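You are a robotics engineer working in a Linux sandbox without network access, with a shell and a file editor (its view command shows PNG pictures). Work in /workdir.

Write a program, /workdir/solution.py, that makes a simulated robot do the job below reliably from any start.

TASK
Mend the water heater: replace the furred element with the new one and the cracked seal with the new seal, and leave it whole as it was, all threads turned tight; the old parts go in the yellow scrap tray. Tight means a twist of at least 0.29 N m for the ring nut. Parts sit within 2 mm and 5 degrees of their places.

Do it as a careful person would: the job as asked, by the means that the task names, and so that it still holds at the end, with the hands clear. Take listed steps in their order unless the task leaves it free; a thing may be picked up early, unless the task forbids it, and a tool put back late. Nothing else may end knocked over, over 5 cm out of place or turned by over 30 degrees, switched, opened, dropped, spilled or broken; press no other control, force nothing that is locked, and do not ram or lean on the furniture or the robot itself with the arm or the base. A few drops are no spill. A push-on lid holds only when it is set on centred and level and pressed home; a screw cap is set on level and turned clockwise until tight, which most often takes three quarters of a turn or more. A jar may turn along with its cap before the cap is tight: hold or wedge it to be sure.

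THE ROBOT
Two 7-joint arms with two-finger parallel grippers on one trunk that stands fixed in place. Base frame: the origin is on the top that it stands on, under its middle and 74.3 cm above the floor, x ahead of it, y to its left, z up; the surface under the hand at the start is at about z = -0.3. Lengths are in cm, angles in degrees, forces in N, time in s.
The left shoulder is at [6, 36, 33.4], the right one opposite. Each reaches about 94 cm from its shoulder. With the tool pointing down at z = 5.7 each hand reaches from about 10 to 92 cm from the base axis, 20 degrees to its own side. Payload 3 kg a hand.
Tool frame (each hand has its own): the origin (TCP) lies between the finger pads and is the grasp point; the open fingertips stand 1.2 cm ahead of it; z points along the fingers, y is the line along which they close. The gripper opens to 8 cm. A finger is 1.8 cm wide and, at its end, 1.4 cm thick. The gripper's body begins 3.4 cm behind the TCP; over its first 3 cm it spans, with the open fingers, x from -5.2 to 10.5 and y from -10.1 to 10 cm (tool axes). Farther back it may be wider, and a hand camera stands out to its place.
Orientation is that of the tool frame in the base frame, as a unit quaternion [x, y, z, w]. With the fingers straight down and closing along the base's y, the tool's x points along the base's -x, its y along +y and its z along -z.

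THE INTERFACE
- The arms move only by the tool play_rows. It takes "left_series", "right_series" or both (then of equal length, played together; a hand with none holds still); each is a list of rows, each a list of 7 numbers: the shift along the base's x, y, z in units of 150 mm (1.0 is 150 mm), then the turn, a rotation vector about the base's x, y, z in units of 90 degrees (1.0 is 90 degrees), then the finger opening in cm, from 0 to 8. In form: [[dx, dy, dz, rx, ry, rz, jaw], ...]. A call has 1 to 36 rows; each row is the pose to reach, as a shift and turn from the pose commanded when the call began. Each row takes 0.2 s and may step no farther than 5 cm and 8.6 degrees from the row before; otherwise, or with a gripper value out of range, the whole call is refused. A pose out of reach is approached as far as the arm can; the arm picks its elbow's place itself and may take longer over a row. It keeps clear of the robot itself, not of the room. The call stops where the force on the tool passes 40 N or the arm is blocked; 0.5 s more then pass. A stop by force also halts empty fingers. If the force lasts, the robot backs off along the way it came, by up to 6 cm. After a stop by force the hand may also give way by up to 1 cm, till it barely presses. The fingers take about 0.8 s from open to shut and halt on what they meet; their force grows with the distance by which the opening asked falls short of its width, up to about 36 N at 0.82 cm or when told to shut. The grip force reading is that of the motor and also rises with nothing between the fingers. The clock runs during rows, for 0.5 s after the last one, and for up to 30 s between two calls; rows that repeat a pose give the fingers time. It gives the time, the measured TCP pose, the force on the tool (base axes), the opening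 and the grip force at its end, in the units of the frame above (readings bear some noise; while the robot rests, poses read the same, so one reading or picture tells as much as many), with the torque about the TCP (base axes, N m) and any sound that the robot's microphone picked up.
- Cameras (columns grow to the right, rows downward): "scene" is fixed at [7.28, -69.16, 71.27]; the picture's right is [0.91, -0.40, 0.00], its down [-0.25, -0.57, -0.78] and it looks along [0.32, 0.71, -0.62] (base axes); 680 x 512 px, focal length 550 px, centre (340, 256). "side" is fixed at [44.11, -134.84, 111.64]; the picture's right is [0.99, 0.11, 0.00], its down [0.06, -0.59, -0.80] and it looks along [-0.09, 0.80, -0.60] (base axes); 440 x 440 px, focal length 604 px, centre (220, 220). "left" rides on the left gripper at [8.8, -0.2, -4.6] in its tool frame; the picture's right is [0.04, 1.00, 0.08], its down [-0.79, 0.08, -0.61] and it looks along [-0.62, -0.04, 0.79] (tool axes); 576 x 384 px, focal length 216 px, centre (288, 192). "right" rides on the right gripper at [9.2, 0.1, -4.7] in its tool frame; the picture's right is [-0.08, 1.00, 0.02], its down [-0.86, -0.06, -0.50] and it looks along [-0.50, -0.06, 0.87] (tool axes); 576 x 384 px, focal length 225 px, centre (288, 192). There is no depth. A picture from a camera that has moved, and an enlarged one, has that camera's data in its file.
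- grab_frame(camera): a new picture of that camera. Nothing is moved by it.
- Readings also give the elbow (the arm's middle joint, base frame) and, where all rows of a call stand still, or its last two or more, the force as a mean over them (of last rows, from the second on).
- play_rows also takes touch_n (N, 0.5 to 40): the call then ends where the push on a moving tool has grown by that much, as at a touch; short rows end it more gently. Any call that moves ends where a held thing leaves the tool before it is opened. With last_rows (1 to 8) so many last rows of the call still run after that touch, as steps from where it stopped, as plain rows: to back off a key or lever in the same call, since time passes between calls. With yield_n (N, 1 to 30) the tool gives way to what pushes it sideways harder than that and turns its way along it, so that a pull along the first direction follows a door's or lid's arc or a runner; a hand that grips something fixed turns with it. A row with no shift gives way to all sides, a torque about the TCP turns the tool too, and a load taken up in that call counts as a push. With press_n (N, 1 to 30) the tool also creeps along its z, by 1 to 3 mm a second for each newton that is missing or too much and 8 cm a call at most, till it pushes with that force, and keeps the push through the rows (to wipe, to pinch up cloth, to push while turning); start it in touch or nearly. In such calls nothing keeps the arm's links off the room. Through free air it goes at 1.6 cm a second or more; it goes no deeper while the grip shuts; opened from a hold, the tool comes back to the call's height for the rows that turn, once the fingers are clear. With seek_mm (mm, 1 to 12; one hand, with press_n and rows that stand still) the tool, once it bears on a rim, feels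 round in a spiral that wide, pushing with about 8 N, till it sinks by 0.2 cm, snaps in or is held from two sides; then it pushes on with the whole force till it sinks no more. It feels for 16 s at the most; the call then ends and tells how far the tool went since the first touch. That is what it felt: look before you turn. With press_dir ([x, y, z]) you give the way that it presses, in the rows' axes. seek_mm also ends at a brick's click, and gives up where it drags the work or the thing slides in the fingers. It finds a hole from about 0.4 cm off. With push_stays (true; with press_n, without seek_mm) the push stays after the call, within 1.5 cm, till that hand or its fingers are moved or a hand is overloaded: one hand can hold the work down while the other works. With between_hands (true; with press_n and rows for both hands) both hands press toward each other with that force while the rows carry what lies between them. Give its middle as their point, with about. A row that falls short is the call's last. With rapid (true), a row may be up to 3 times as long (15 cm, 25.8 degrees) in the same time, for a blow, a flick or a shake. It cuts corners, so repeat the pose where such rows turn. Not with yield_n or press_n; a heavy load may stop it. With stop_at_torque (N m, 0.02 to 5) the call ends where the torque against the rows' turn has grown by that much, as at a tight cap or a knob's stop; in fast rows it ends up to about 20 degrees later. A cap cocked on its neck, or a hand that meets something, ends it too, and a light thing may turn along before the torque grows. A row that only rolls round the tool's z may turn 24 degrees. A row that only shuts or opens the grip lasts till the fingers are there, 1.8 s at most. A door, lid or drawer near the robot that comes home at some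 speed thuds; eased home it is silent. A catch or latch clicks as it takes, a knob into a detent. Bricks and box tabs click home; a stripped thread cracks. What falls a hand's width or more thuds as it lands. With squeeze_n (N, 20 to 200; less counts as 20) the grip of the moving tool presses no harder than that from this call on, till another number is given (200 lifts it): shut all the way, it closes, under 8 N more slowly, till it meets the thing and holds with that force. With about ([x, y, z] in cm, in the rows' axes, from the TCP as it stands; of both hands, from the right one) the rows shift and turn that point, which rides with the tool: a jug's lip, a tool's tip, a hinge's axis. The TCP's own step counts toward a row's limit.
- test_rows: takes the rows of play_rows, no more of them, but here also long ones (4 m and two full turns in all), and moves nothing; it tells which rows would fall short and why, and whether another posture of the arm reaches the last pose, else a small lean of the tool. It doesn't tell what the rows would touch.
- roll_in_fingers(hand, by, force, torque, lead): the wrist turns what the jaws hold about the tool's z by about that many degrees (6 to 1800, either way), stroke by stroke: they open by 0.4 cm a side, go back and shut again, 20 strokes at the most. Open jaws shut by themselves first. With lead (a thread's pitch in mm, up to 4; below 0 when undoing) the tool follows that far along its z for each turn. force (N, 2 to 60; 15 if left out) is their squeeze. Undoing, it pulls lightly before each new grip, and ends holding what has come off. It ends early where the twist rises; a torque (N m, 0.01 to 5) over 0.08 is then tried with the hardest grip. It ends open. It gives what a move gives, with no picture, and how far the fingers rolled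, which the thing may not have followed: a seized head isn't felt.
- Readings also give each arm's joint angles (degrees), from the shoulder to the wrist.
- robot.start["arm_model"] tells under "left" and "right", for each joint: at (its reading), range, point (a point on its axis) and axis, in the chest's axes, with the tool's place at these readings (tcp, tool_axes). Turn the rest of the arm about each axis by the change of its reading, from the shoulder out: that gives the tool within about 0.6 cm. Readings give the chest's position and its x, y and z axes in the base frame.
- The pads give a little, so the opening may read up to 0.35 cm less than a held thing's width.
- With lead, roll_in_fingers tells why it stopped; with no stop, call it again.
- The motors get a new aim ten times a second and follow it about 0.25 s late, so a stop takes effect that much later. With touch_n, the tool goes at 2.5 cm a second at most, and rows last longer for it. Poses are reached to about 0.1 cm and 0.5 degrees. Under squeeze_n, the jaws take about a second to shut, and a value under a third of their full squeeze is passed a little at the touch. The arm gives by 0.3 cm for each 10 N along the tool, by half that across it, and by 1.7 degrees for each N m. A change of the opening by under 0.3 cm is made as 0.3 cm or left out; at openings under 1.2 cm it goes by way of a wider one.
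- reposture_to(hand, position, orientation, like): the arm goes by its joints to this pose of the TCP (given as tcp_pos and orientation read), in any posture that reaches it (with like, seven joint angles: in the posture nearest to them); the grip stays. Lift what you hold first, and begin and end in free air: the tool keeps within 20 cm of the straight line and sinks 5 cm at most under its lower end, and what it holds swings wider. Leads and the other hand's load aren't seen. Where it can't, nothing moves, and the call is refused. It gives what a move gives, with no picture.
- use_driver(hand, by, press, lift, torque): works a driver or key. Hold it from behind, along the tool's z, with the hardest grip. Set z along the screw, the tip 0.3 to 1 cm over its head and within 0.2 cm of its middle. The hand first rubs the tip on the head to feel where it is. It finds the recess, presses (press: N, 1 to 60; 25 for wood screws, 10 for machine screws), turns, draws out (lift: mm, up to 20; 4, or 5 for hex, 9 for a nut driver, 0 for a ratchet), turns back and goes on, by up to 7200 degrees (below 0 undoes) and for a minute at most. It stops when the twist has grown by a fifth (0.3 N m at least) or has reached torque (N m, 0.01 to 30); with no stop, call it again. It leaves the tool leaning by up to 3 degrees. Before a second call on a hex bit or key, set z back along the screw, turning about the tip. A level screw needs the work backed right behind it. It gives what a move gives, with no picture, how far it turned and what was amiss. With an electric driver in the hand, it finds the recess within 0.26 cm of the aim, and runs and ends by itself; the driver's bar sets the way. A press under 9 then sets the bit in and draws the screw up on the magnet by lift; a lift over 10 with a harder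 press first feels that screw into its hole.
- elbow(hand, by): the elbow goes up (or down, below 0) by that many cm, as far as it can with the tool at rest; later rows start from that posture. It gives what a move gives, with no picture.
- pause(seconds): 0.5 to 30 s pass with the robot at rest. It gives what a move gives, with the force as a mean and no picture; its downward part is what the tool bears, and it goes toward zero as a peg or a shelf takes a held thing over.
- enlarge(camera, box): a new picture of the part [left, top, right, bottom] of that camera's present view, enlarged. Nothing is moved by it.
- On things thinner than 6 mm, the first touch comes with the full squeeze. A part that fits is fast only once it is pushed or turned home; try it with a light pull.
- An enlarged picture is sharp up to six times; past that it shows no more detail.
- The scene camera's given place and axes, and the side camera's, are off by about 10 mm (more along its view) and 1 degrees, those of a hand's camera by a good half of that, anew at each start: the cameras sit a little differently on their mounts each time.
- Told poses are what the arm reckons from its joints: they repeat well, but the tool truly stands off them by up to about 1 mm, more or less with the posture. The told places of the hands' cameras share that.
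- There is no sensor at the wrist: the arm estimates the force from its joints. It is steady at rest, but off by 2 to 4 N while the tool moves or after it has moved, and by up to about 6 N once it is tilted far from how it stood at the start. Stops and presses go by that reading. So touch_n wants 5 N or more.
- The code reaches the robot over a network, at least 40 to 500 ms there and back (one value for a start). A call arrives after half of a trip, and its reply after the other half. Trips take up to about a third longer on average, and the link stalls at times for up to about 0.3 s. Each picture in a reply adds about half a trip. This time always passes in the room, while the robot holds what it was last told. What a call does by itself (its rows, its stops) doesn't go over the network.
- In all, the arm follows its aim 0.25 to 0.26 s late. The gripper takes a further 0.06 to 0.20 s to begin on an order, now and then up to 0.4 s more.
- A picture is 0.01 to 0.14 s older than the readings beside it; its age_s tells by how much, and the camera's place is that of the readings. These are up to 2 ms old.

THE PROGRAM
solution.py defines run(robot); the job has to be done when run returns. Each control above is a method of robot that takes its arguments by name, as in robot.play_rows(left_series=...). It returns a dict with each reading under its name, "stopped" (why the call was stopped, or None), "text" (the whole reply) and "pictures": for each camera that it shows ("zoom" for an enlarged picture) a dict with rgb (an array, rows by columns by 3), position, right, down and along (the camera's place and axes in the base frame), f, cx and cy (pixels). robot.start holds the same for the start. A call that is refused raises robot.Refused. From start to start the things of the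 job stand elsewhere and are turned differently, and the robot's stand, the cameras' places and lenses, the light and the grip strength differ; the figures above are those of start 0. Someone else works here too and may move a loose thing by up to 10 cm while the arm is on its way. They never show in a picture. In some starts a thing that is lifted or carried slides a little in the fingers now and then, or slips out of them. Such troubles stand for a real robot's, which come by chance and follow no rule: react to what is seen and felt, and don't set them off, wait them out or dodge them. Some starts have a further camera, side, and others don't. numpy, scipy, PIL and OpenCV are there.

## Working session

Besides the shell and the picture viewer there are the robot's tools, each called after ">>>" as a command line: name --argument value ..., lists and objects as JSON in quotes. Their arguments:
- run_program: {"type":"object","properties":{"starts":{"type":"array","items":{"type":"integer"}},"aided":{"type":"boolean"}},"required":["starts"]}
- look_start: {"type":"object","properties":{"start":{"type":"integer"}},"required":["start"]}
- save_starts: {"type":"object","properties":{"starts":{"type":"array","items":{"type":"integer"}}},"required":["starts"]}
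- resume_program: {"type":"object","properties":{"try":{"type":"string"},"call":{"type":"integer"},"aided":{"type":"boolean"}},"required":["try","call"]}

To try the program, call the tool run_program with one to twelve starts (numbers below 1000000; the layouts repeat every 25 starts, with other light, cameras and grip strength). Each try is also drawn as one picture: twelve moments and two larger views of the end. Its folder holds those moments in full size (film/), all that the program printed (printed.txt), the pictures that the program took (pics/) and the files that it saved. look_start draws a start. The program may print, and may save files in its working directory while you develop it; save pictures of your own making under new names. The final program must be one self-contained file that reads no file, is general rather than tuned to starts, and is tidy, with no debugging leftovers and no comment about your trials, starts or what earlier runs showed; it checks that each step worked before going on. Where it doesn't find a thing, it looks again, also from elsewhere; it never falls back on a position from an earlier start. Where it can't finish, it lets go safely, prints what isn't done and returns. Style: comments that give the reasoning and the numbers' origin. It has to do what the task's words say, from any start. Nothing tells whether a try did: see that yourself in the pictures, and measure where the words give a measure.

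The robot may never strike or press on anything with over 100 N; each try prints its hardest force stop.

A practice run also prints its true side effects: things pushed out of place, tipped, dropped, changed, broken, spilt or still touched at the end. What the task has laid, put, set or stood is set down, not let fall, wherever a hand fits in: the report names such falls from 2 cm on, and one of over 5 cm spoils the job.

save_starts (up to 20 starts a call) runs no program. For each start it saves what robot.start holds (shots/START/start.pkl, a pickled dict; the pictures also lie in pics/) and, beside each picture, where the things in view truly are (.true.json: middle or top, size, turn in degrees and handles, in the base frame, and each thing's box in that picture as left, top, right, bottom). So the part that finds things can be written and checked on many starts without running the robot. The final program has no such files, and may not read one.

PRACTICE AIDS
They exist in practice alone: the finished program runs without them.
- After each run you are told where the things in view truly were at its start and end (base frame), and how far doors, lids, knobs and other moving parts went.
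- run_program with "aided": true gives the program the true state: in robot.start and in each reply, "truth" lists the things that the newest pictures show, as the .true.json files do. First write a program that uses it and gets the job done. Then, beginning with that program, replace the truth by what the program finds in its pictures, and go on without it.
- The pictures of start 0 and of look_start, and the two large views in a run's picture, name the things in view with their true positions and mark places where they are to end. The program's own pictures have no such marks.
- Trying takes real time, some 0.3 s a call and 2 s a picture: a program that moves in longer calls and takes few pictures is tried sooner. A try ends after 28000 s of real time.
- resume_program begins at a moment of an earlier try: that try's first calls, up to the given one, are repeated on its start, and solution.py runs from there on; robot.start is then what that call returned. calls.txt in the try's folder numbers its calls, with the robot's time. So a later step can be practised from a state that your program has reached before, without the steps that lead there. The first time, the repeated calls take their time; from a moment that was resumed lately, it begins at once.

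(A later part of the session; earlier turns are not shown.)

```bash
cd /workdir && mkdir -p dev && cat > dev/mont.py <<'E'
import sys,cv2,numpy as np
def mont(files,out,cols=3,w=None,labels=None):
    ims=[cv2.imread(f) if isinstance(f,str) else f for f in files]
    if w: ims=[cv2.resize(i,(w,int(i.shape[0]*w/i.shape[1])),interpolation=cv2.INTER_AREA if w<i.shape[1] else cv2.INTER_CUBIC) for i in ims]
    H=max(i.shape[0] for i in ims);W=max(i.shape[1] for i in ims)
    rows=(len(ims)+cols-1)//cols
    M=np.zeros((rows*H,cols*W,3),np.uint8)
    for k,i in enumerate(ims):
        i=i.copy()
        lab=labels[k] if labels else (files[k][-34:] if isinstance(files[k],str) else str(k))
        cv2.putText(i,lab,(3,14),0,0.45,(0,255,255),1)
        M[k//cols*H:k//cols*H+i.shape[0],k%cols*W:k%cols*W+i.shape[1]]=i
    cv2.imwrite(out,M)
if __name__=='__main__':
    mont(sys.argv[4:],sys.argv[1],int(sys.argv[2]),int(sys.argv[3]) or None)
E
cat > /tmp/a.py <<'E'
import json,glob,pickle
for s in [20, 21, 22, 23, 24, 25, 26, 27, 28, 29, 34, 44, 50, 59, 69, 75, 84, 94, 100, 109]:
    T={}
    for f in glob.glob(f'shots/{s}/pics/*.true.json'):
        for t in json.load(open(f))['things']:
            T[t['name']]=t
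    d=pickle.load(open(f'shots/{s}/start.pkl','rb'))
    print(s, d['left_tcp_pos'], d['right_tcp_pos'], list(d['pictures']), d['pictures']['scene']['position'])
    for k in sorted(T):
        t=T[k]; print('   ',k,t.get('centre',t.get('top')),t['size'],t['yaw'],t.get('tilt'),t.get('foot_top_z'))
E
python3 /tmp/a.py
python3 dev/mont.py /tmp/m1.png 3 0 shots/{1,2,3,4,5,6,7,8,9}/pics/000_scene.png
python3 dev/mont.py /tmp/m2.png 3 0 shots/{10,11,12,13,14,15,17,18,19}/pics/000_scene.png
```

```text
20 [59.93, 24.64, 38.23] [61.45, -16.74, 32.55] ['scene', 'right', 'left', 'side'] [-9.63  1.11 87.55]
    element stand [45.5, -7.7, 4.1] [7.7, 7.7, 8.5] -82.0 0 [-0.1, 8.3]
    furred element [32.4, 0.1, 9.6] [4.4, 4.4, 11.3] -90.0 0 [4.0, 15.2]
    leaflet [58.5, 28.8, 13.8] [44.0, 20.2, 27.8] -88.0 0 [-0.1, 27.7]
    new element [24.7, -22.1, 5.5] [4.4, 4.4, 11.3] -125.0 0 [-0.1, 11.1]
    new seal [25.2, -1.9, 0.3] [4.5, 4.5, 0.9] -100.0 0 [-0.1, 0.7]
    ring nut [32.4, 0.1, 11.0] [5.6, 5.6, 3.0] -90.0 0 [9.5, 12.5]
    yellow scrap tray [27.3, 19.0, 0.2] [14.9, 19.1] -92.0 None None
21 [46.75, 47.57, 34.65] [57.32, -36.04, 34.68] ['scene', 'right', 'left', 'side'] [ 43.43 -94.   106.59]
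    element stand [41.2, -14.7, 4.6] [8.4, 8.4, 9.3] -117.0 0 [-0.1, 9.2]
    furred element [32.6, 4.9, 10.6] [4.8, 4.8, 12.3] -94.0 0 [4.5, 16.8]
    leaflet [57.5, 22.8, 13.6] [43.2, 19.8, 27.3] -99.0 0 [-0.1, 27.2]
    new element [30.6, 12.1, 6.9] [4.8, 4.8, 12.3] 15.0 0 [0.8, 13.1]
    new seal [16.7, 4.2, 0.4] [5.0, 5.0, 0.9] 32.0 0 [-0.1, 0.9]
    ring nut [32.6, 4.9, 12.2] [6.1, 6.1, 3.3] -94.0 0 [10.5, 13.8]
    yellow scrap tray [23.9, 27.5, 0.3] [15.7, 17.4] -102.0 None None
22 [51.14, 26.0, 32.03] [53.75, -25.44, 31.75] ['scene', 'right', 'left', 'side'] [ 24.01 -62.71  74.85]
    element stand [33.5, -18.9, 3.8] [8.6, 8.6, 9.5] -139.0 0 [-0.9, 8.6]
    furred element [34.5, -1.8, 10.0] [4.9, 4.9, 12.6] -84.0 0 [3.7, 16.3]
    leaflet [55.5, 26.6, 13.3] [45.1, 20.7, 28.5] -76.0 0 [-0.9, 27.5]
    new element [23.9, -11.5, 5.4] [4.9, 4.9, 12.6] 127.0 0 [-0.9, 11.7]
    new seal [51.4, -7.0, -0.5] [5.1, 5.1, 1.0] -24.0 0 [-0.9, 0.0]
    ring nut [34.5, -1.8, 11.6] [6.3, 6.3, 3.3] -84.0 0 [9.9, 13.3]
    yellow scrap tray [21.0, 16.1, -0.6] [14.8, 16.6] -101.0 None None
23 [47.75, 32.74, 29.29] [55.31, -5.0, 37.78] ['scene', 'right', 'left', 'side'] [-40.62 -74.98 136.99]
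    element stand [35.6, -17.0, 3.4] [7.6, 7.6, 8.3] -161.0 0 [-0.8, 7.5]
    furred element [34.6, 6.5, 8.8] [4.3, 4.3, 11.1] -95.0 0 [3.3, 14.3]
    leaflet [59.8, 28.1, 13.4] [44.9, 20.6, 28.3] -94.0 0 [-0.8, 27.5]
    new element [52.7, -19.5, 4.7] [4.3, 4.3, 11.1] -79.0 0 [-0.8, 10.3]
    new seal [28.5, 12.6, -0.4] [4.4, 4.4, 0.9] 151.0 0 [-0.8, 0.0]
    ring nut [34.6, 6.5, 10.2] [5.5, 5.5, 2.9] -95.0 0 [8.7, 11.6]
    yellow scrap tray [33.1, 30.1, 0.6] [16.6, 19.5, 2.8] -102.0 0 [-0.8, 2.0]
24 [41.76, 46.65, 35.53] [48.5, -2.42, 34.1] ['scene', 'right', 'left', 'side'] [ 47.13 -45.17  78.33]
    element stand [44.0, -9.2, 3.7] [8.5, 8.5, 9.4] -47.0 0 [-1.0, 8.4]
    furred element [35.2, 9.2, 9.9] [4.9, 4.9, 12.5] -88.0 0 [3.6, 16.1]
    leaflet [57.6, 35.9, 12.5] [42.8, 19.6, 27.0] -82.0 0 [-1.0, 26.1]
    new element [29.1, -15.8, 5.3] [4.9, 4.9, 12.5] -2.0 0 [-1.0, 11.5]
    new seal [29.6, -3.4, -0.5] [5.0, 5.0, 1.0] -123.0 0 [-1.0, 0.0]
    ring nut [35.2, 9.2, 11.4] [6.2, 6.2, 3.3] -88.0 0 [9.8, 13.1]
    yellow scrap tray [28.4, 38.1, 0.5] [16.1, 20.0, 3.0] -133.0 0 [-1.0, 2.1]
25 [61.61, 33.07, 40.63] [59.46, -22.88, 30.65] ['scene', 'right', 'left', 'side'] [   2.78 -138.05  102.82]
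    element stand [44.1, -21.8, 4.2] [8.2, 8.2, 9.0] -4.0 0 [-0.3, 8.7]
    furred element [34.1, 2.6, 10.1] [4.7, 4.7, 12.0] -91.0 0 [4.1, 16.0]
    leaflet [57.1, 29.3, 13.2] [42.7, 19.6, 27.0] -84.0 0 [-0.3, 26.7]
    new element [24.3, -16.7, 5.7] [4.7, 4.7, 12.0] 133.0 0 [-0.3, 11.6]
    new seal [21.3, -27.7, 0.1] [4.8, 4.8, 0.9] -154.0 0 [-0.3, 0.6]
    ring nut [34.1, 2.6, 11.6] [5.9, 5.9, 3.2] -91.0 0 [10.0, 13.1]
    yellow scrap tray [28.9, 22.1, 0.1] [15.7, 17.8] -80.0 None None
26 [52.16, 41.75, 33.08] [57.31, -36.0, 33.05] ['scene', 'right', 'left', 'side'] [-42.23 -55.31 119.21]
    element stand [39.5, -20.6, 4.7] [8.7, 8.7, 9.5] -76.0 0 [-0.1, 9.4]
    furred element [36.1, 6.6, 10.9] [4.9, 4.9, 12.7] -93.0 0 [4.6, 17.2]
    leaflet [57.2, 28.9, 13.2] [42.1, 19.3, 26.6] -96.0 0 [-0.1, 26.5]
    new element [20.0, -21.5, 6.2] [4.9, 4.9, 12.7] 8.0 0 [-0.1, 12.6]
    new seal [13.5, -6.8, 0.4] [5.1, 5.1, 1.0] 48.0 0 [-0.1, 0.9]
    ring nut [36.1, 6.6, 12.5] [6.3, 6.3, 3.4] -93.0 0 [10.8, 14.1]
    yellow scrap tray [27.0, 28.3, 1.5] [16.2, 18.3, 3.2] -78.0 0 [-0.1, 3.1]
27 [42.6, 40.91, 37.3] [53.91, 2.81, 32.72] ['scene', 'right', 'left', 'side'] [-17.39 -27.19  76.33]
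    element stand [35.1, -18.3, 4.0] [8.3, 8.3, 9.1] -52.0 0 [-0.6, 8.6]
    furred element [33.7, 8.7, 10.0] [4.7, 4.7, 12.1] -89.0 0 [3.9, 16.0]
    leaflet [55.5, 34.5, 12.3] [40.9, 18.8, 25.8] -89.0 0 [-0.6, 25.2]
    new element [17.7, 1.5, 5.5] [4.7, 4.7, 12.1] -35.0 0 [-0.6, 11.6]
    new seal [26.9, -3.0, -0.1] [4.9, 4.9, 0.9] -38.0 0 [-0.6, 0.3]
    ring nut [33.7, 8.7, 11.5] [6.0, 6.0, 3.2] -89.0 0 [9.9, 13.1]
    yellow scrap tray [25.8, 29.3, 1.0] [18.3, 19.4, 3.2] -85.0 0 [-0.6, 2.6]
28 [55.56, 6.89, 34.58] [56.32, -36.21, 34.95] ['scene', 'right', 'left', 'side'] [ 11.88 -74.13  72.61]
    element stand [35.0, -27.1, 3.5] [7.8, 7.8, 8.6] -41.0 0 [-0.8, 7.9]
    furred element [32.3, -10.9, 9.2] [4.5, 4.5, 11.4] -94.0 0 [3.4, 14.9]
    leaflet [59.4, 20.7, 12.6] [42.2, 19.3, 26.6] -91.0 0 [-0.8, 25.9]
    new element [24.9, -36.5, 5.0] [4.5, 4.5, 11.4] -159.0 0 [-0.8, 10.7]
    new seal [21.0, -6.0, -0.3] [4.6, 4.6, 0.9] 63.0 0 [-0.8, 0.1]
    ring nut [32.3, -10.9, 10.6] [5.7, 5.7, 3.0] -94.0 0 [9.1, 12.1]
    yellow scrap tray [22.6, 15.8, -0.4] [15.0, 18.5] -69.0 None None
29 [52.99, 38.97, 31.86] [45.94, -15.64, 36.38] ['scene', 'right', 'left', 'side'] [-26.72 -47.99  79.83]
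    element stand [34.6, -12.2, 4.4] [8.6, 8.6, 9.5] -111.0 0 [-0.3, 9.2]
    furred element [33.2, 2.8, 10.6] [4.9, 4.9, 12.6] -95.0 0 [4.3, 17.0]
    leaflet [63.7, 34.0, 14.1] [45.5, 20.8, 28.7] -95.0 0 [-0.3, 28.4]
    new element [32.0, -28.8, 6.0] [4.9, 4.9, 12.6] -151.0 0 [-0.3, 12.3]
    new seal [20.8, 4.9, 0.2] [5.1, 5.1, 1.0] -166.0 0 [-0.3, 0.7]
    ring nut [33.2, 2.8, 12.2] [6.3, 6.3, 3.3] -95.0 0 [10.5, 13.9]
    yellow scrap tray [35.7, 22.7, 1.2] [16.9, 18.1, 2.9] -96.0 0 [-0.3, 2.6]
34 [44.47, 19.42, 32.72] [53.38, -28.81, 34.26] ['scene', 'right', 'left', 'side'] [ 29.72 -74.48  65.08]
    element stand [31.3, -25.8, 4.4] [8.6, 8.6, 9.5] -83.0 0 [-0.3, 9.2]
    furred element [31.3, -7.5, 10.7] [4.9, 4.9, 12.6] -84.0 0 [4.3, 17.0]
    leaflet [49.8, 29.8, 12.9] [41.9, 19.2, 26.5] -93.0 0 [-0.3, 26.2]
    new element [48.5, -21.2, 2.0] [4.9, 4.9, 12.6] -121.0 85 [-1.9, 5.8]
    new seal [54.7, -8.6, 0.2] [5.1, 5.1, 1.0] 173.0 0 [-0.3, 0.7]
    ring nut [31.3, -7.5, 12.2] [6.3, 6.3, 3.4] -84.0 0 [10.6, 13.9]
    yellow scrap tray [15.7, 17.4, 1.2] [18.0, 19.0, 3.1] -86.0 0 [-0.3, 2.7]
44 [54.1, 18.88, 39.25] [45.24, -28.09, 36.62] ['scene', 'right', 'left', 'side'] [ 21.09 -60.25  78.39]
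    element stand [27.1, -30.6, 4.2] [8.6, 8.6, 9.5] -18.0 0 [-0.6, 8.9]
    furred element [26.8, -9.5, 10.4] [4.9, 4.9, 12.6] -95.0 0 [4.1, 16.7]
    leaflet [50.9, 24.4, 12.9] [42.5, 19.5, 26.8] -94.0 0 [-0.6, 26.3]
    new element [43.6, -19.6, 1.7] [4.9, 4.9, 12.6] -142.0 85 [-1.7, 5.1]
    new seal [16.0, -20.5, -0.1] [5.1, 5.1, 1.0] 161.0 0 [-0.6, 0.4]
    ring nut [26.8, -9.5, 11.9] [6.2, 6.2, 3.3] -95.0 0 [10.3, 13.6]
    yellow scrap tray [24.6, 19.4, -0.2] [15.7, 18.1] -111.0 None None
50 [45.92, 26.23, 38.71] [58.43, -19.18, 31.95] ['scene', 'right', 'left', 'side'] [ 37.71 -64.62  79.25]
    element stand [44.1, -21.8, 4.2] [8.2, 8.2, 9.0] -4.0 0 [-0.3, 8.7]
    furred element [34.1, 2.6, 10.1] [4.7, 4.7, 12.0] -91.0 0 [4.1, 16.0]
    leaflet [57.1, 29.3, 13.2] [42.7, 19.6, 27.0] -84.0 0 [-0.3, 26.7]
    new element [24.3, -16.7, 5.7] [4.7, 4.7, 12.0] 133.0 0 [-0.3, 11.6]
    new seal [21.3, -27.7, 0.1] [4.8, 4.8, 0.9] -154.0 0 [-0.3, 0.6]
    ring nut [34.1, 2.6, 11.6] [5.9, 5.9, 3.2] -91.0 0 [10.0, 13.1]
    yellow scrap tray [28.9, 22.1, 1.1] [16.9, 19.0, 2.9] -80.0 0 [-0.3, 2.6]
59 [47.28, 20.39, 37.51] [56.86, -25.29, 31.65] ['scene', 'right', 'left', 'side'] [-9.59 -0.96 87.56]
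    element stand [31.3, -25.8, 4.4] [8.6, 8.6, 9.5] -83.0 0 [-0.3, 9.2]
    furred element [31.3, -7.5, 10.7] [4.9, 4.9, 12.6] -84.0 0 [4.3, 17.0]
    leaflet [49.8, 29.8, 12.9] [41.9, 19.2, 26.5] -93.0 0 [-0.3, 26.2]
    new element [48.5, -21.2, 2.0] [4.9, 4.9, 12.6] -121.0 85 [-1.9, 5.8]
    new seal [54.7, -8.6, 0.2] [5.1, 5.1, 1.0] 173.0 0 [-0.3, 0.7]
    ring nut [31.3, -7.5, 12.2] [6.3, 6.3, 3.4] -84.0 0 [10.6, 13.9]
    yellow scrap tray [15.7, 17.4, 0.1] [16.7, 17.8] -86.0 None None
69 [50.21, 15.16, 32.26] [58.88, -28.13, 33.25] ['scene', 'right', 'left', 'side'] [ 40.73 -69.63  70.64]
    element stand [27.1, -30.6, 4.2] [8.6, 8.6, 9.5] -18.0 0 [-0.6, 8.9]
    furred element [26.8, -9.5, 10.4] [4.9, 4.9, 12.6] -95.0 0 [4.1, 16.7]
    leaflet [50.9, 24.4, 12.9] [42.5, 19.5, 26.8] -94.0 0 [-0.6, 26.3]
    new element [43.6, -19.6, 1.7] [4.9, 4.9, 12.6] -141.0 85 [-1.7, 5.1]
    new seal [16.1, -20.5, -0.1] [5.1, 5.1, 1.0] 161.0 0 [-0.6, 0.4]
    ring nut [26.8, -9.5, 11.9] [6.2, 6.2, 3.3] -95.0 0 [10.3, 13.6]
    yellow scrap tray [24.5, 19.4, 0.9] [16.9, 19.4, 3.0] -111.0 0 [-0.6, 2.4]
75 [62.99, 26.72, 39.15] [50.83, -22.61, 36.58] ['scene', 'right', 'left', 'side'] [  9.95 -72.56  67.17]
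    element stand [44.1, -21.8, 4.2] [8.2, 8.2, 9.0] -4.0 0 [-0.3, 8.7]
    furred element [34.1, 2.6, 10.1] [4.7, 4.7, 12.0] -91.0 0 [4.1, 16.0]
    leaflet [57.1, 29.3, 13.2] [42.7, 19.6, 27.0] -84.0 0 [-0.3, 26.7]
    new element [24.3, -16.7, 5.7] [4.7, 4.7, 12.0] 133.0 0 [-0.3, 11.6]
    new seal [21.3, -27.7, 0.1] [4.8, 4.8, 0.9] -154.0 0 [-0.3, 0.6]
    ring nut [34.1, 2.6, 11.6] [5.9, 5.9, 3.2] -91.0 0 [10.0, 13.1]
    yellow scrap tray [28.9, 22.1, 0.1] [15.7, 17.8] -80.0 None None
84 [54.96, 18.07, 37.75] [56.63, -20.73, 34.04] ['scene', 'right', 'left', 'side'] [ 29.67 -71.43  70.04]
    element stand [31.3, -25.8, 4.4] [8.6, 8.6, 9.5] -83.0 0 [-0.3, 9.2]
    furred element [31.3, -7.5, 10.7] [4.9, 4.9, 12.6] -84.0 0 [4.3, 17.0]
    leaflet [49.8, 29.8, 12.9] [41.9, 19.2, 26.5] -93.0 0 [-0.3, 26.2]
    new element [48.5, -21.2, 2.0] [4.9, 4.9, 12.6] -121.0 85 [-1.9, 5.8]
    new seal [54.7, -8.6, 0.2] [5.1, 5.1, 1.0] 173.0 0 [-0.3, 0.7]
    ring nut [31.3, -7.5, 12.2] [6.3, 6.3, 3.4] -84.0 0 [10.6, 13.9]
    yellow scrap tray [15.7, 17.4, 0.1] [16.7, 17.8] -86.0 None None
94 [51.1, 14.65, 34.14] [43.76, -20.96, 32.63] ['scene', 'right', 'left', 'side'] [-11.45 -30.46  94.07]
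    element stand [27.1, -30.6, 4.2] [8.6, 8.6, 9.5] -18.0 0 [-0.6, 8.9]
    furred element [26.8, -9.5, 10.4] [4.9, 4.9, 12.6] -95.0 0 [4.1, 16.7]
    leaflet [50.9, 24.4, 12.9] [42.5, 19.5, 26.8] -94.0 0 [-0.6, 26.3]
    new element [43.6, -19.6, 1.7] [4.9, 4.9, 12.6] -142.0 85 [-1.7, 5.1]
    new seal [16.0, -20.5, -0.1] [5.1, 5.1, 1.0] 161.0 0 [-0.6, 0.4]
    ring nut [26.8, -9.5, 11.9] [6.2, 6.2, 3.3] -95.0 0 [10.3, 13.6]
    yellow scrap tray [24.6, 19.4, 0.9] [16.9, 19.4, 3.0] -111.0 0 [-0.6, 2.4]
100 [49.95, 23.22, 39.26] [52.39, -25.91, 34.16] ['scene', 'right', 'left', 'side'] [ 33.4  -64.69  76.38]
    element stand [44.1, -21.8, 4.2] [8.2, 8.2, 9.0] -4.0 0 [-0.3, 8.7]
    furred element [34.1, 2.6, 10.1] [4.7, 4.7, 12.0] -91.0 0 [4.1, 16.0]
    leaflet [57.1, 29.3, 13.2] [42.7, 19.6, 27.0] -84.0 0 [-0.3, 26.7]
    new element [24.3, -16.7, 5.7] [4.7, 4.7, 12.0] 133.0 0 [-0.3, 11.6]
    new seal [21.3, -27.7, 0.1] [4.8, 4.8, 0.9] -154.0 0 [-0.3, 0.6]
    ring nut [34.1, 2.6, 11.6] [5.9, 5.9, 3.2] -91.0 0 [10.0, 13.1]
    yellow scrap tray [28.9, 22.1, 1.1] [16.9, 19.0, 2.9] -80.0 0 [-0.3, 2.6]
109 [51.45, 16.22, 39.66] [58.27, -28.24, 40.75] ['scene', 'right', 'left', 'side'] [-9.39 -0.28 87.67]
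    furred element [31.3, -7.5, 10.7] [4.9, 4.9, 12.6] -84.0 0 [4.3, 17.0]
    leaflet [49.8, 29.8, 12.9] [41.9, 19.2, 26.5] -93.0 0 [-0.3, 26.2]
    new element [48.5, -21.2, 2.0] [4.9, 4.9, 12.6] -121.0 85 [-1.9, 5.8]
    new seal [54.7, -8.6, 0.2] [5.1, 5.1, 1.0] 173.0 0 [-0.3, 0.7]
    ring nut [31.3, -7.5, 12.2] [6.3, 6.3, 3.4] -84.0 0 [10.6, 13.9]
    yellow scrap tray [15.7, 17.4, 0.1] [16.7, 17.8] -86.0 None None
```

View /tmp/m1.png

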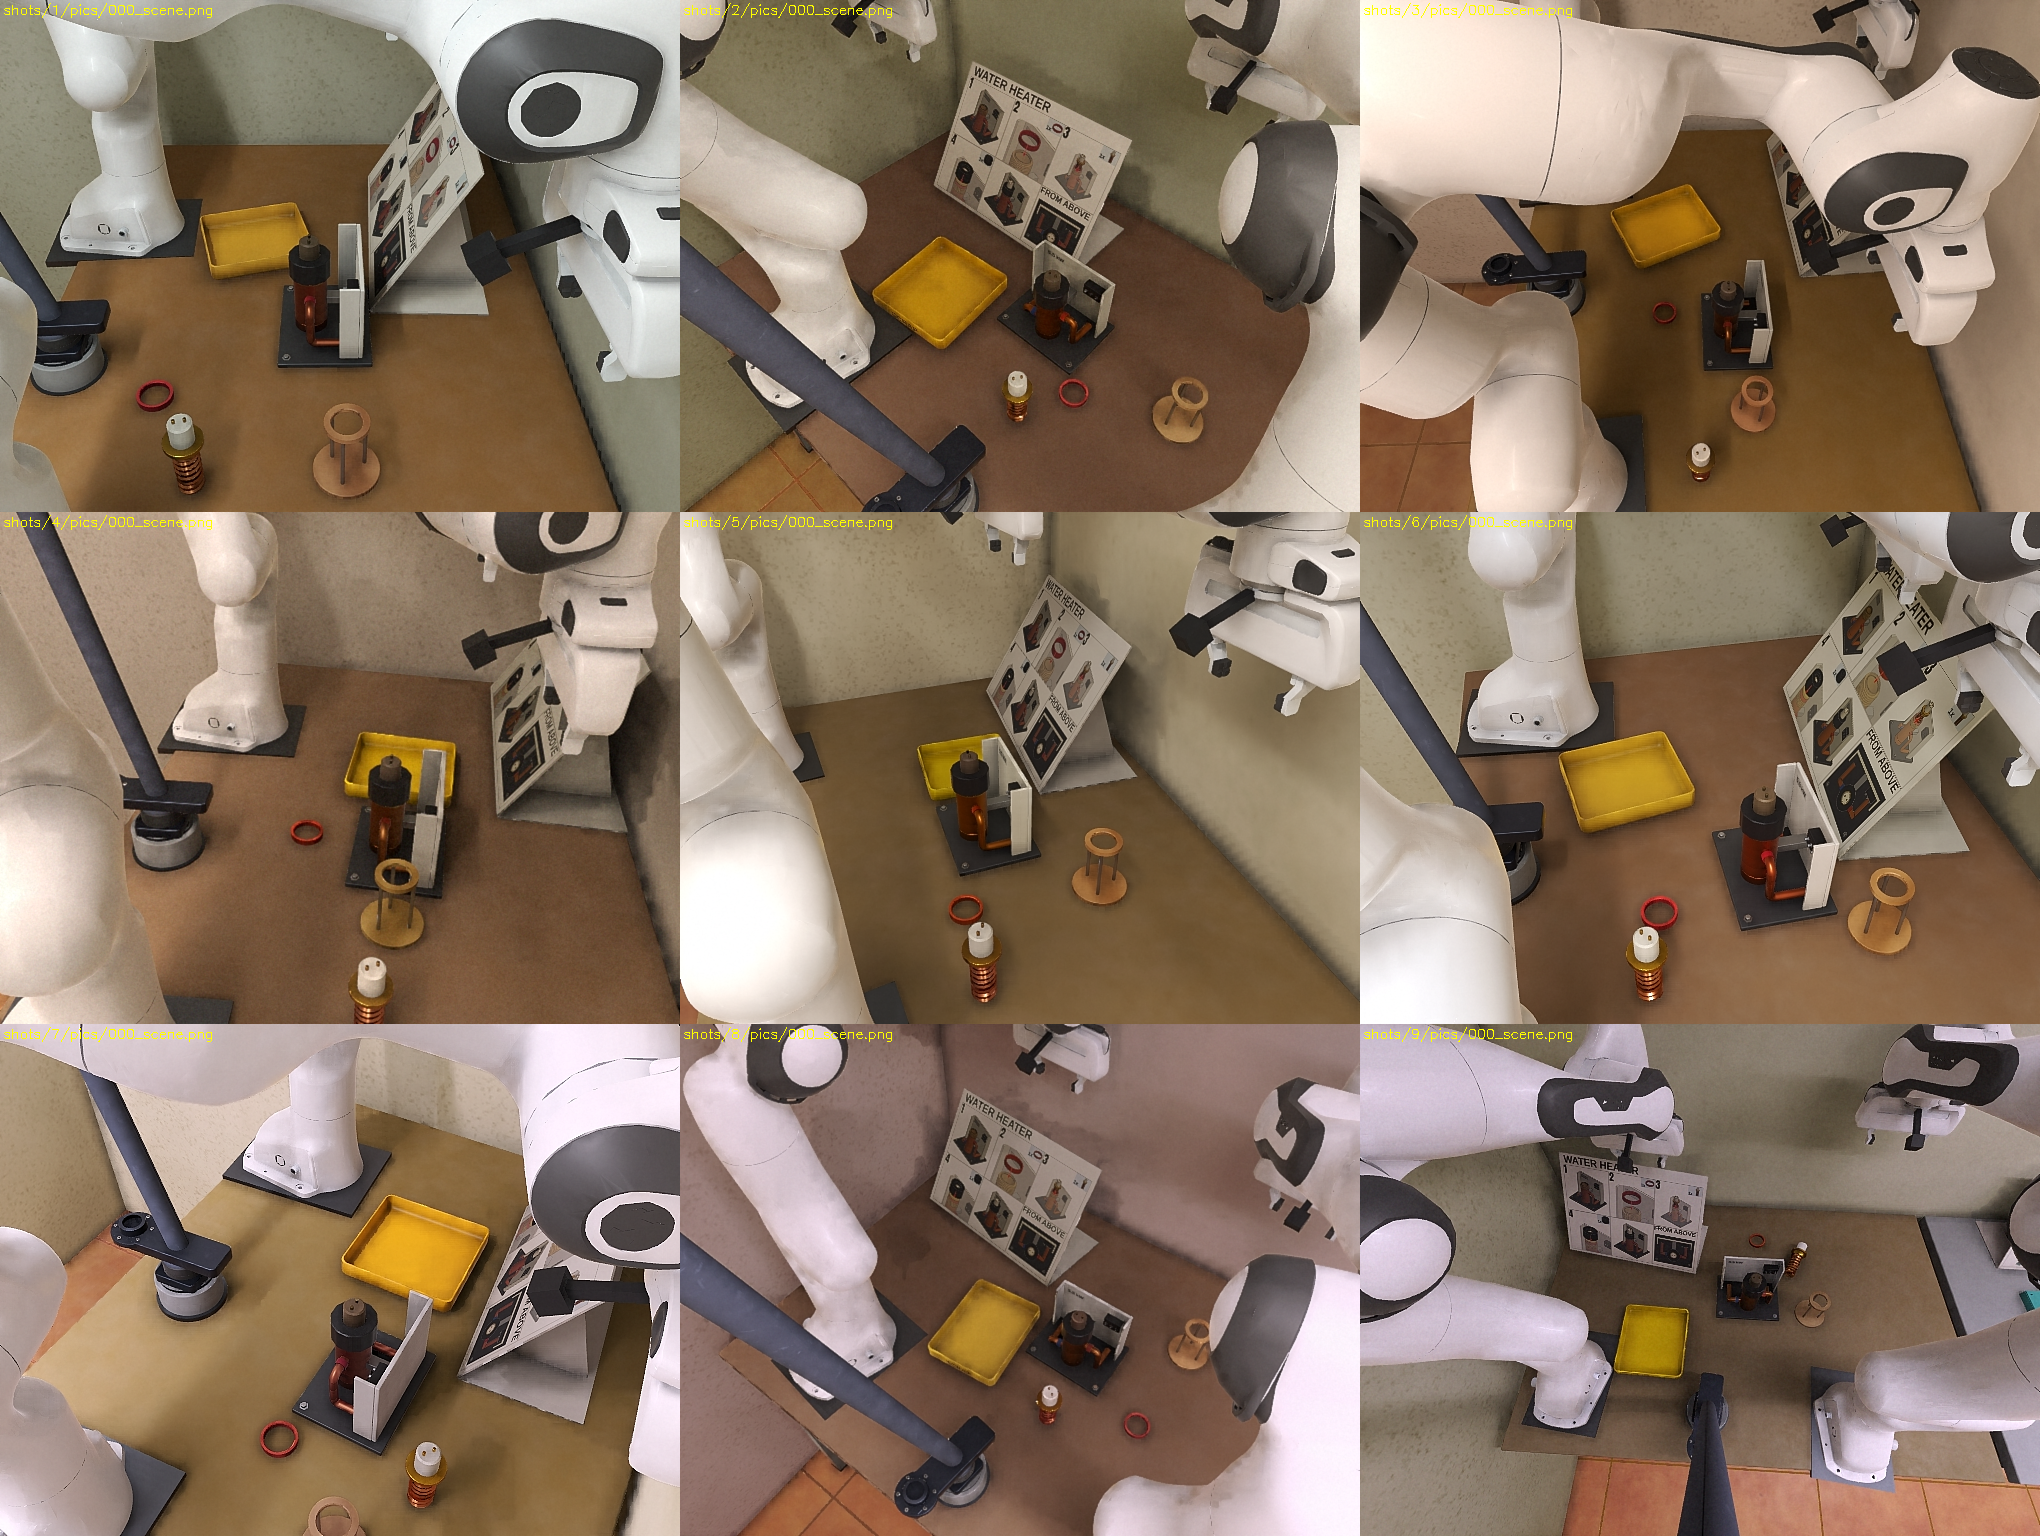

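```bash
cd /workdir && python3 dev/mont.py /tmp/m2.png 3 0 shots/{15,19,20,21,23,24,34,44,18}/pics/000_scene.png
```

```text
(no output)
```

View /tmp/m2.png

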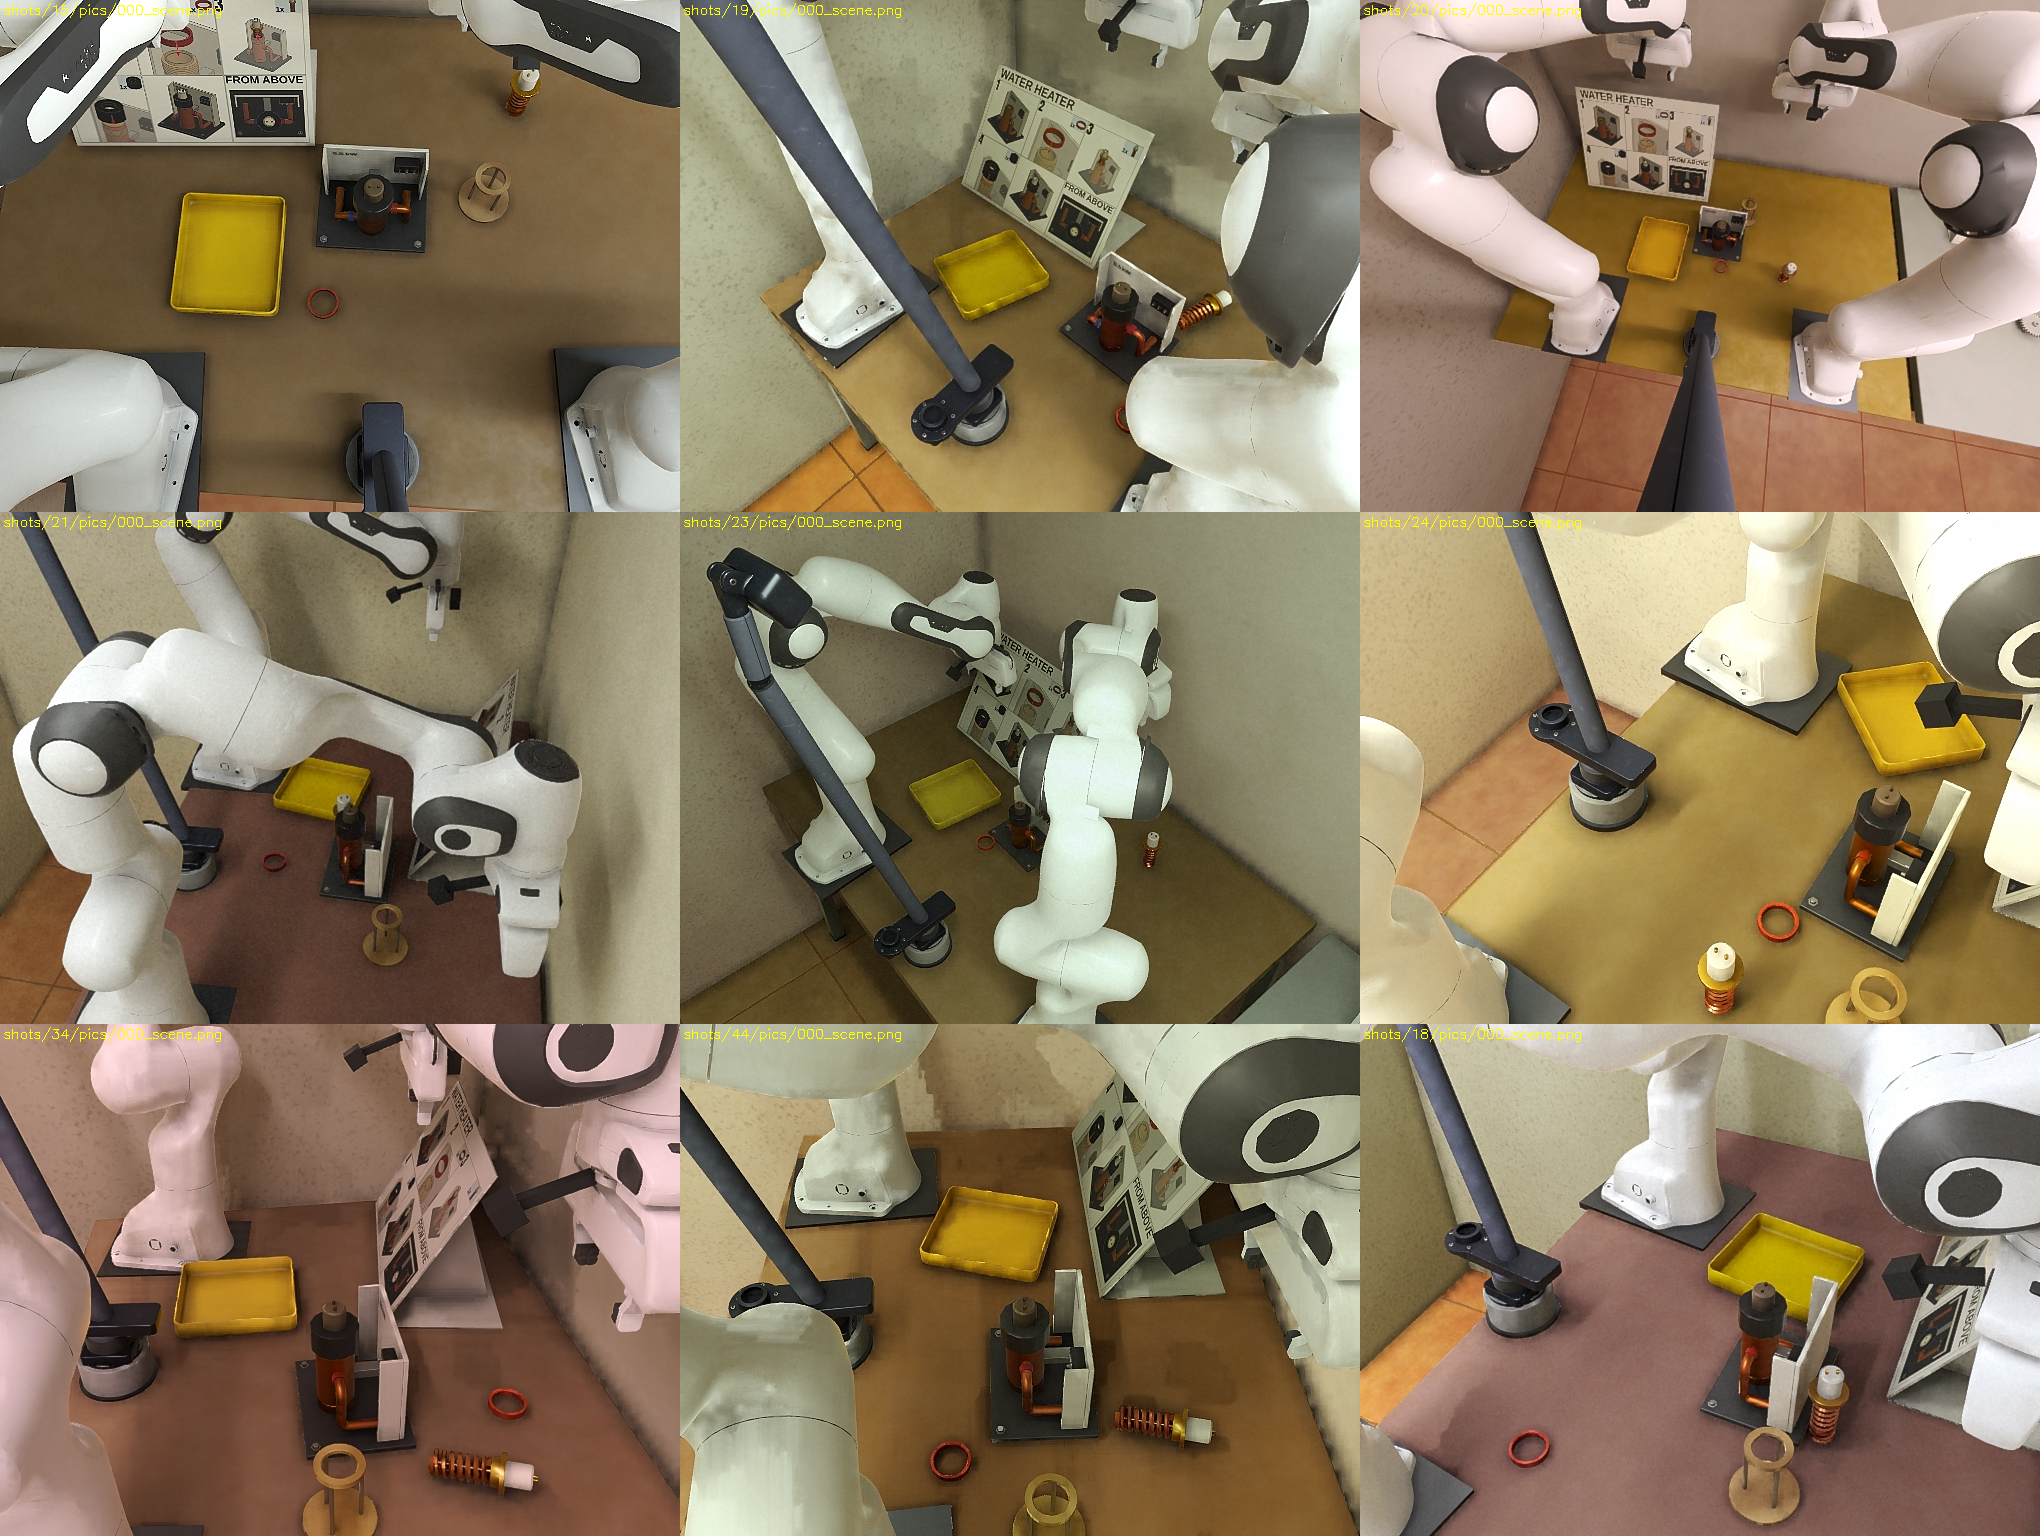

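```bash
cd /workdir && cat > dev/base.py <<'E'
import numpy as np, cv2, pickle
from scipy.spatial.transform import Rotation as Rot

def down(yaw=0.0, tilt=0.0):
    """yaw about base z, tilt about tool y (positive: camera looks more steeply down)."""
    return (Rot.from_euler('z', yaw, degrees=True) * Rot.from_quat([0, 1, 0, 0]) * Rot.from_euler('y', tilt, degrees=True))

class Arm:
    def __init__(s, robot, name):
        s.r, s.n = robot, name
        s.sync(robot.start); s.jaw = min(8, robot.start[name + '_finger_gap'])
    def sync(s, rep):
        s.rep = rep
        s.p = np.array(rep[s.n + '_tcp_pos'], float); s.R = Rot.from_quat(rep[s.n + '_orientation'])
    def move(s, p=None, R=None, jaw=None, step=4.0, hold=0, **kw):
        p = s.p if p is None else np.array(p, float); R = s.R if R is None else R
        if jaw is not None: s.jaw = jaw
        d = p - s.p; rv = (R * s.R.inv()).as_rotvec(degrees=True)
        n = max(1, int(np.ceil(max(np.linalg.norm(d) / step, np.linalg.norm(rv) / 8))))
        n = min(n, 36 - hold)
        rows = [list(d * k / n / 15) + list(rv * k / n / 90) + [s.jaw] for k in range(1, n + 1)]
        rows += [rows[-1]] * hold
        rep = s.r.play_rows(**{s.n + '_series': rows}, **kw)
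        s.sync(rep)
        print('move', s.n, np.round(p, 2), '->', s.p, 'F', rep[s.n + '_force'], 'T', rep[s.n + '_ft_torque'], 'gap', rep[s.n + '_finger_gap'], rep[s.n + '_finger_force'], 'stop', rep['stopped'], 't', rep['time'])
        return rep
E
cat dev/base.py > solution.py; cat >> solution.py <<'E'
def run(robot):
    T = {t['name']: t for t in robot.start['truth']}
    print(T)
    a = Arm(robot, 'right')
    c = np.array(T['ring nut']['centre'])
    r = a.move([c[0], c[1], 30], down(0, 0))
    print(r['text']); print(r.keys(), r['pictures'].keys())
    r = robot.grab_frame(camera='right'); print(r['text'], r.keys())
    r = a.move([c[0]-4, c[1], 22], down(0, 0))
    r = robot.grab_frame(camera='right')
    r = robot.enlarge(camera='right', box=[200, 100, 380, 280]); print(r['text'], {k: v for k, v in r['pictures']['zoom'].items() if k != 'rgb'}, r['pictures']['zoom']['rgb'].shape)
    r = robot.enlarge(camera='scene', box=[290, 50, 470, 260]); print(r['text'], r['pictures']['zoom']['rgb'].shape)
    r = robot.enlarge(camera='scene', box=[280, 210, 400, 340]); print(r['text'], r['pictures']['zoom']['rgb'].shape)
    r = robot.enlarge(camera='scene', box=[270, 325, 350, 405]); print(r['text'], r['pictures']['zoom']['rgb'].shape)
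    a.move([c[0], c[1], 22], down(0, 0))
    a.move([c[0], c[1], 13.3], down(0, 0), step=1.5)
    r = robot.grab_frame(camera='right')
    r = robot.enlarge(camera='side', box=[180, 160, 290, 270])
E
```

```text
(no output)
```

>>> run_program --starts '[0]' --aided true

```text
start 0: the program ran to its end; ended at 9 s after 12 calls; force stops 0; side effects: none; picture: runs/003_start0/film.png
truly, at the start (base frame, cm): new seal middle [21.3, -27.7, 0.1], turned -154.0 degrees; new element middle [24.3, -16.7, 5.7], turned 133.0 degrees; ring nut middle [34.1, 2.6, 11.6], turned -91.0 degrees; furred element middle [34.1, 2.6, 10.1], turned -91.0 degrees; yellow scrap tray top [28.9, 22.1, 0.1], turned -80.0 degrees; leaflet middle [57.1, 29.4, 13.2], turned -84.0 degrees; element stand middle [44.1, -21.7, 4.2], turned -4.0 degrees
truly, at the end (base frame, cm): new seal middle [21.3, -27.7, 0.1], turned -154.0 degrees; new element middle [24.3, -16.7, 5.7], turned 133.0 degrees; ring nut middle [34.1, 2.6, 11.6], turned -91.0 degrees; furred element middle [34.1, 2.6, 10.1], turned -91.0 degrees; yellow scrap tray top [28.9, 22.1, 0.1], turned -80.0 degrees; yellow scrap tray middle [28.9, 22.1, 1.1], turned -80.0 degrees; element stand middle [44.1, -21.7, 4.2], turned -4.0 degrees; leaflet middle [57.1, 29.4, 13.2], turned -84.0 degrees
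e': 'leaflet', 'centre': [57.1, 29.4, 13.2], 'size': [42.7, 19.6, 27.0], 'yaw': -84.0, 'tilt': 0, 'foot_top_z': [-0.3, 26.7]}, 'element stand': {'name': 'element stand', 'centre': [44.1, -21.7, 4.2], 'size': [8.2, 8.2, 9.0], 'yaw': -4.0, 'tilt': 0, 'foot_top_z': [-0.3, 8.7]}}
move right [34.1  2.6 30. ] -> [34.07  2.61 29.92] F [0.6, -0.9, 0.0] T [0.04, 0.03, -0.05] gap 7.99 0.1 stop None t 3.0
time: 3.0
left_tcp_pos: [59.64, 24.73, 36.66]
left_orientation: [-0.001, 1.0, 0.0, 0.0]
left_force: [-0.2, -0.1, 0.2]
left_ft_torque: [0.06, -0.05, -0.03]
left_finger_gap: 7.99
left_finger_force: 0.1
left_joint angles: [7.4, -1.3, 4.4, 114.9, 0.1, 66.4, 11.9]
left_elbow: [13.38, 34.4, 65.2]
right_tcp_pos: [34.07, 2.61, 29.92]
right_orientation: [0.0, 1.0, -0.001, 0.0]
right_force: [0.6, -0.9, 0.0]
right_ft_torque: [0.04, 0.03, -0.05]
right_finger_gap: 7.99
right_finger_force: 0.1
right_joint angles: [23.5, -11.2, 29.7, 134.7, 6.7, 55.3, 48.9]
right_elbow: [5.2, -31.91, 65.81]
right joints allow a turn about the tool's z of: [70.0, -260.0]
chest position: [0.01, 0.03, 33.39]
chest axes: [[1.0, 0.0, 0.0], [0.0, 1.0, 0.0], [0.0, 0.0, 1.0]]
dict_keys(['stopped', 'text', 'time', 'left_tcp_pos', 'left_orientation', 'left_force', 'left_ft_torque', 'left_finger_gap', 'left_finger_force', 'left_joint angles', 'left_elbow', 'right_tcp_pos', 'right_orientation', 'right_force', 'right_ft_torque', 'right_finger_gap', 'right_finger_force', 'right_joint angles', 'right_elbow', "right joints allow a turn about the tool's z of", 'chest position', 'chest axes', 'truth', 'pictures']) dict_keys([])
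taken dict_keys(['stopped', 'text', 'taken', 'truth', 'pictures'])
move right [30.1  2.6 22. ] -> [30.04  2.6  22.04] F [0.7, -1.6, 1.4] T [0.01, 0.14, -0.01] gap 7.99 0.1 stop None t 4.4
2.13 times; it has an f, cx and cy of its own {'position': array([20.99,  2.71, 26.84]), 'right': array([ 0.079 ,  0.9966, -0.0228]), 'down': array([ 0.8633, -0.057 ,  0.5014]), 'along': array([ 0.4984, -0.0593, -0.8648]), 'f': 479.3, 'cx': 283.7, 'cy': 196.3, 'age_s': 0.043} (384, 576, 3)
2.44 times; it has an f, cx and cy of its own (512, 680, 3)
3.94 times; it has an f, cx and cy of its own (512, 680, 3)
6.40 times; it has an f, cx and cy of its own (512, 680, 3)
move right [34.1  2.6 22. ] -> [34.24  2.54 22.05] F [-0.6, -1.1, 1.2] T [-0.08, -0.03, -0.08] gap 7.99 0.1 stop None t 6.5
move right [34.1  2.6 13.3] -> [34.07  2.67 13.24] F [0.4, -0.2, 1.3] T [-0.05, 0.07, 0.05] gap 7.99 0.1 stop None t 8.3
```

```bash
cd /workdir && ls runs/003_start0 runs/003_start0/pics; cat runs/003_start0/calls.txt; python3 dev/mont.py /tmp/m.png 3 0 runs/003_start0/pics/00[1-9]*.png runs/003_start0/pics/01*.png 2>&1 | tail -1
```

```text
runs/003_start0:
calls.txt
film
film.png
pics
printed.txt
solution.py

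runs/003_start0/pics:
000_left.json
000_left.png
000_right.json
000_right.png
000_scene.json
000_scene.png
000_side.json
000_side.png
002_right.json
002_right.png
004_right.json
004_right.png
005_zoom.json
005_zoom.png
006_zoom.json
006_zoom.png
007_zoom.json
007_zoom.png
009_zoom.json
009_zoom.png
012_right.json
012_right.png
013_zoom.json
013_zoom.png
1 3.0 s play_rows
2 3.1 s grab_frame
3 4.4 s play_rows
4 4.5 s grab_frame
5 4.8 s enlarge
6 5.0 s enlarge
7 5.2 s enlarge
8 5.4 s enlarge
9 6.5 s play_rows
10 8.3 s play_rows
11 8.4 s grab_frame
12 8.6 s enlarge
```

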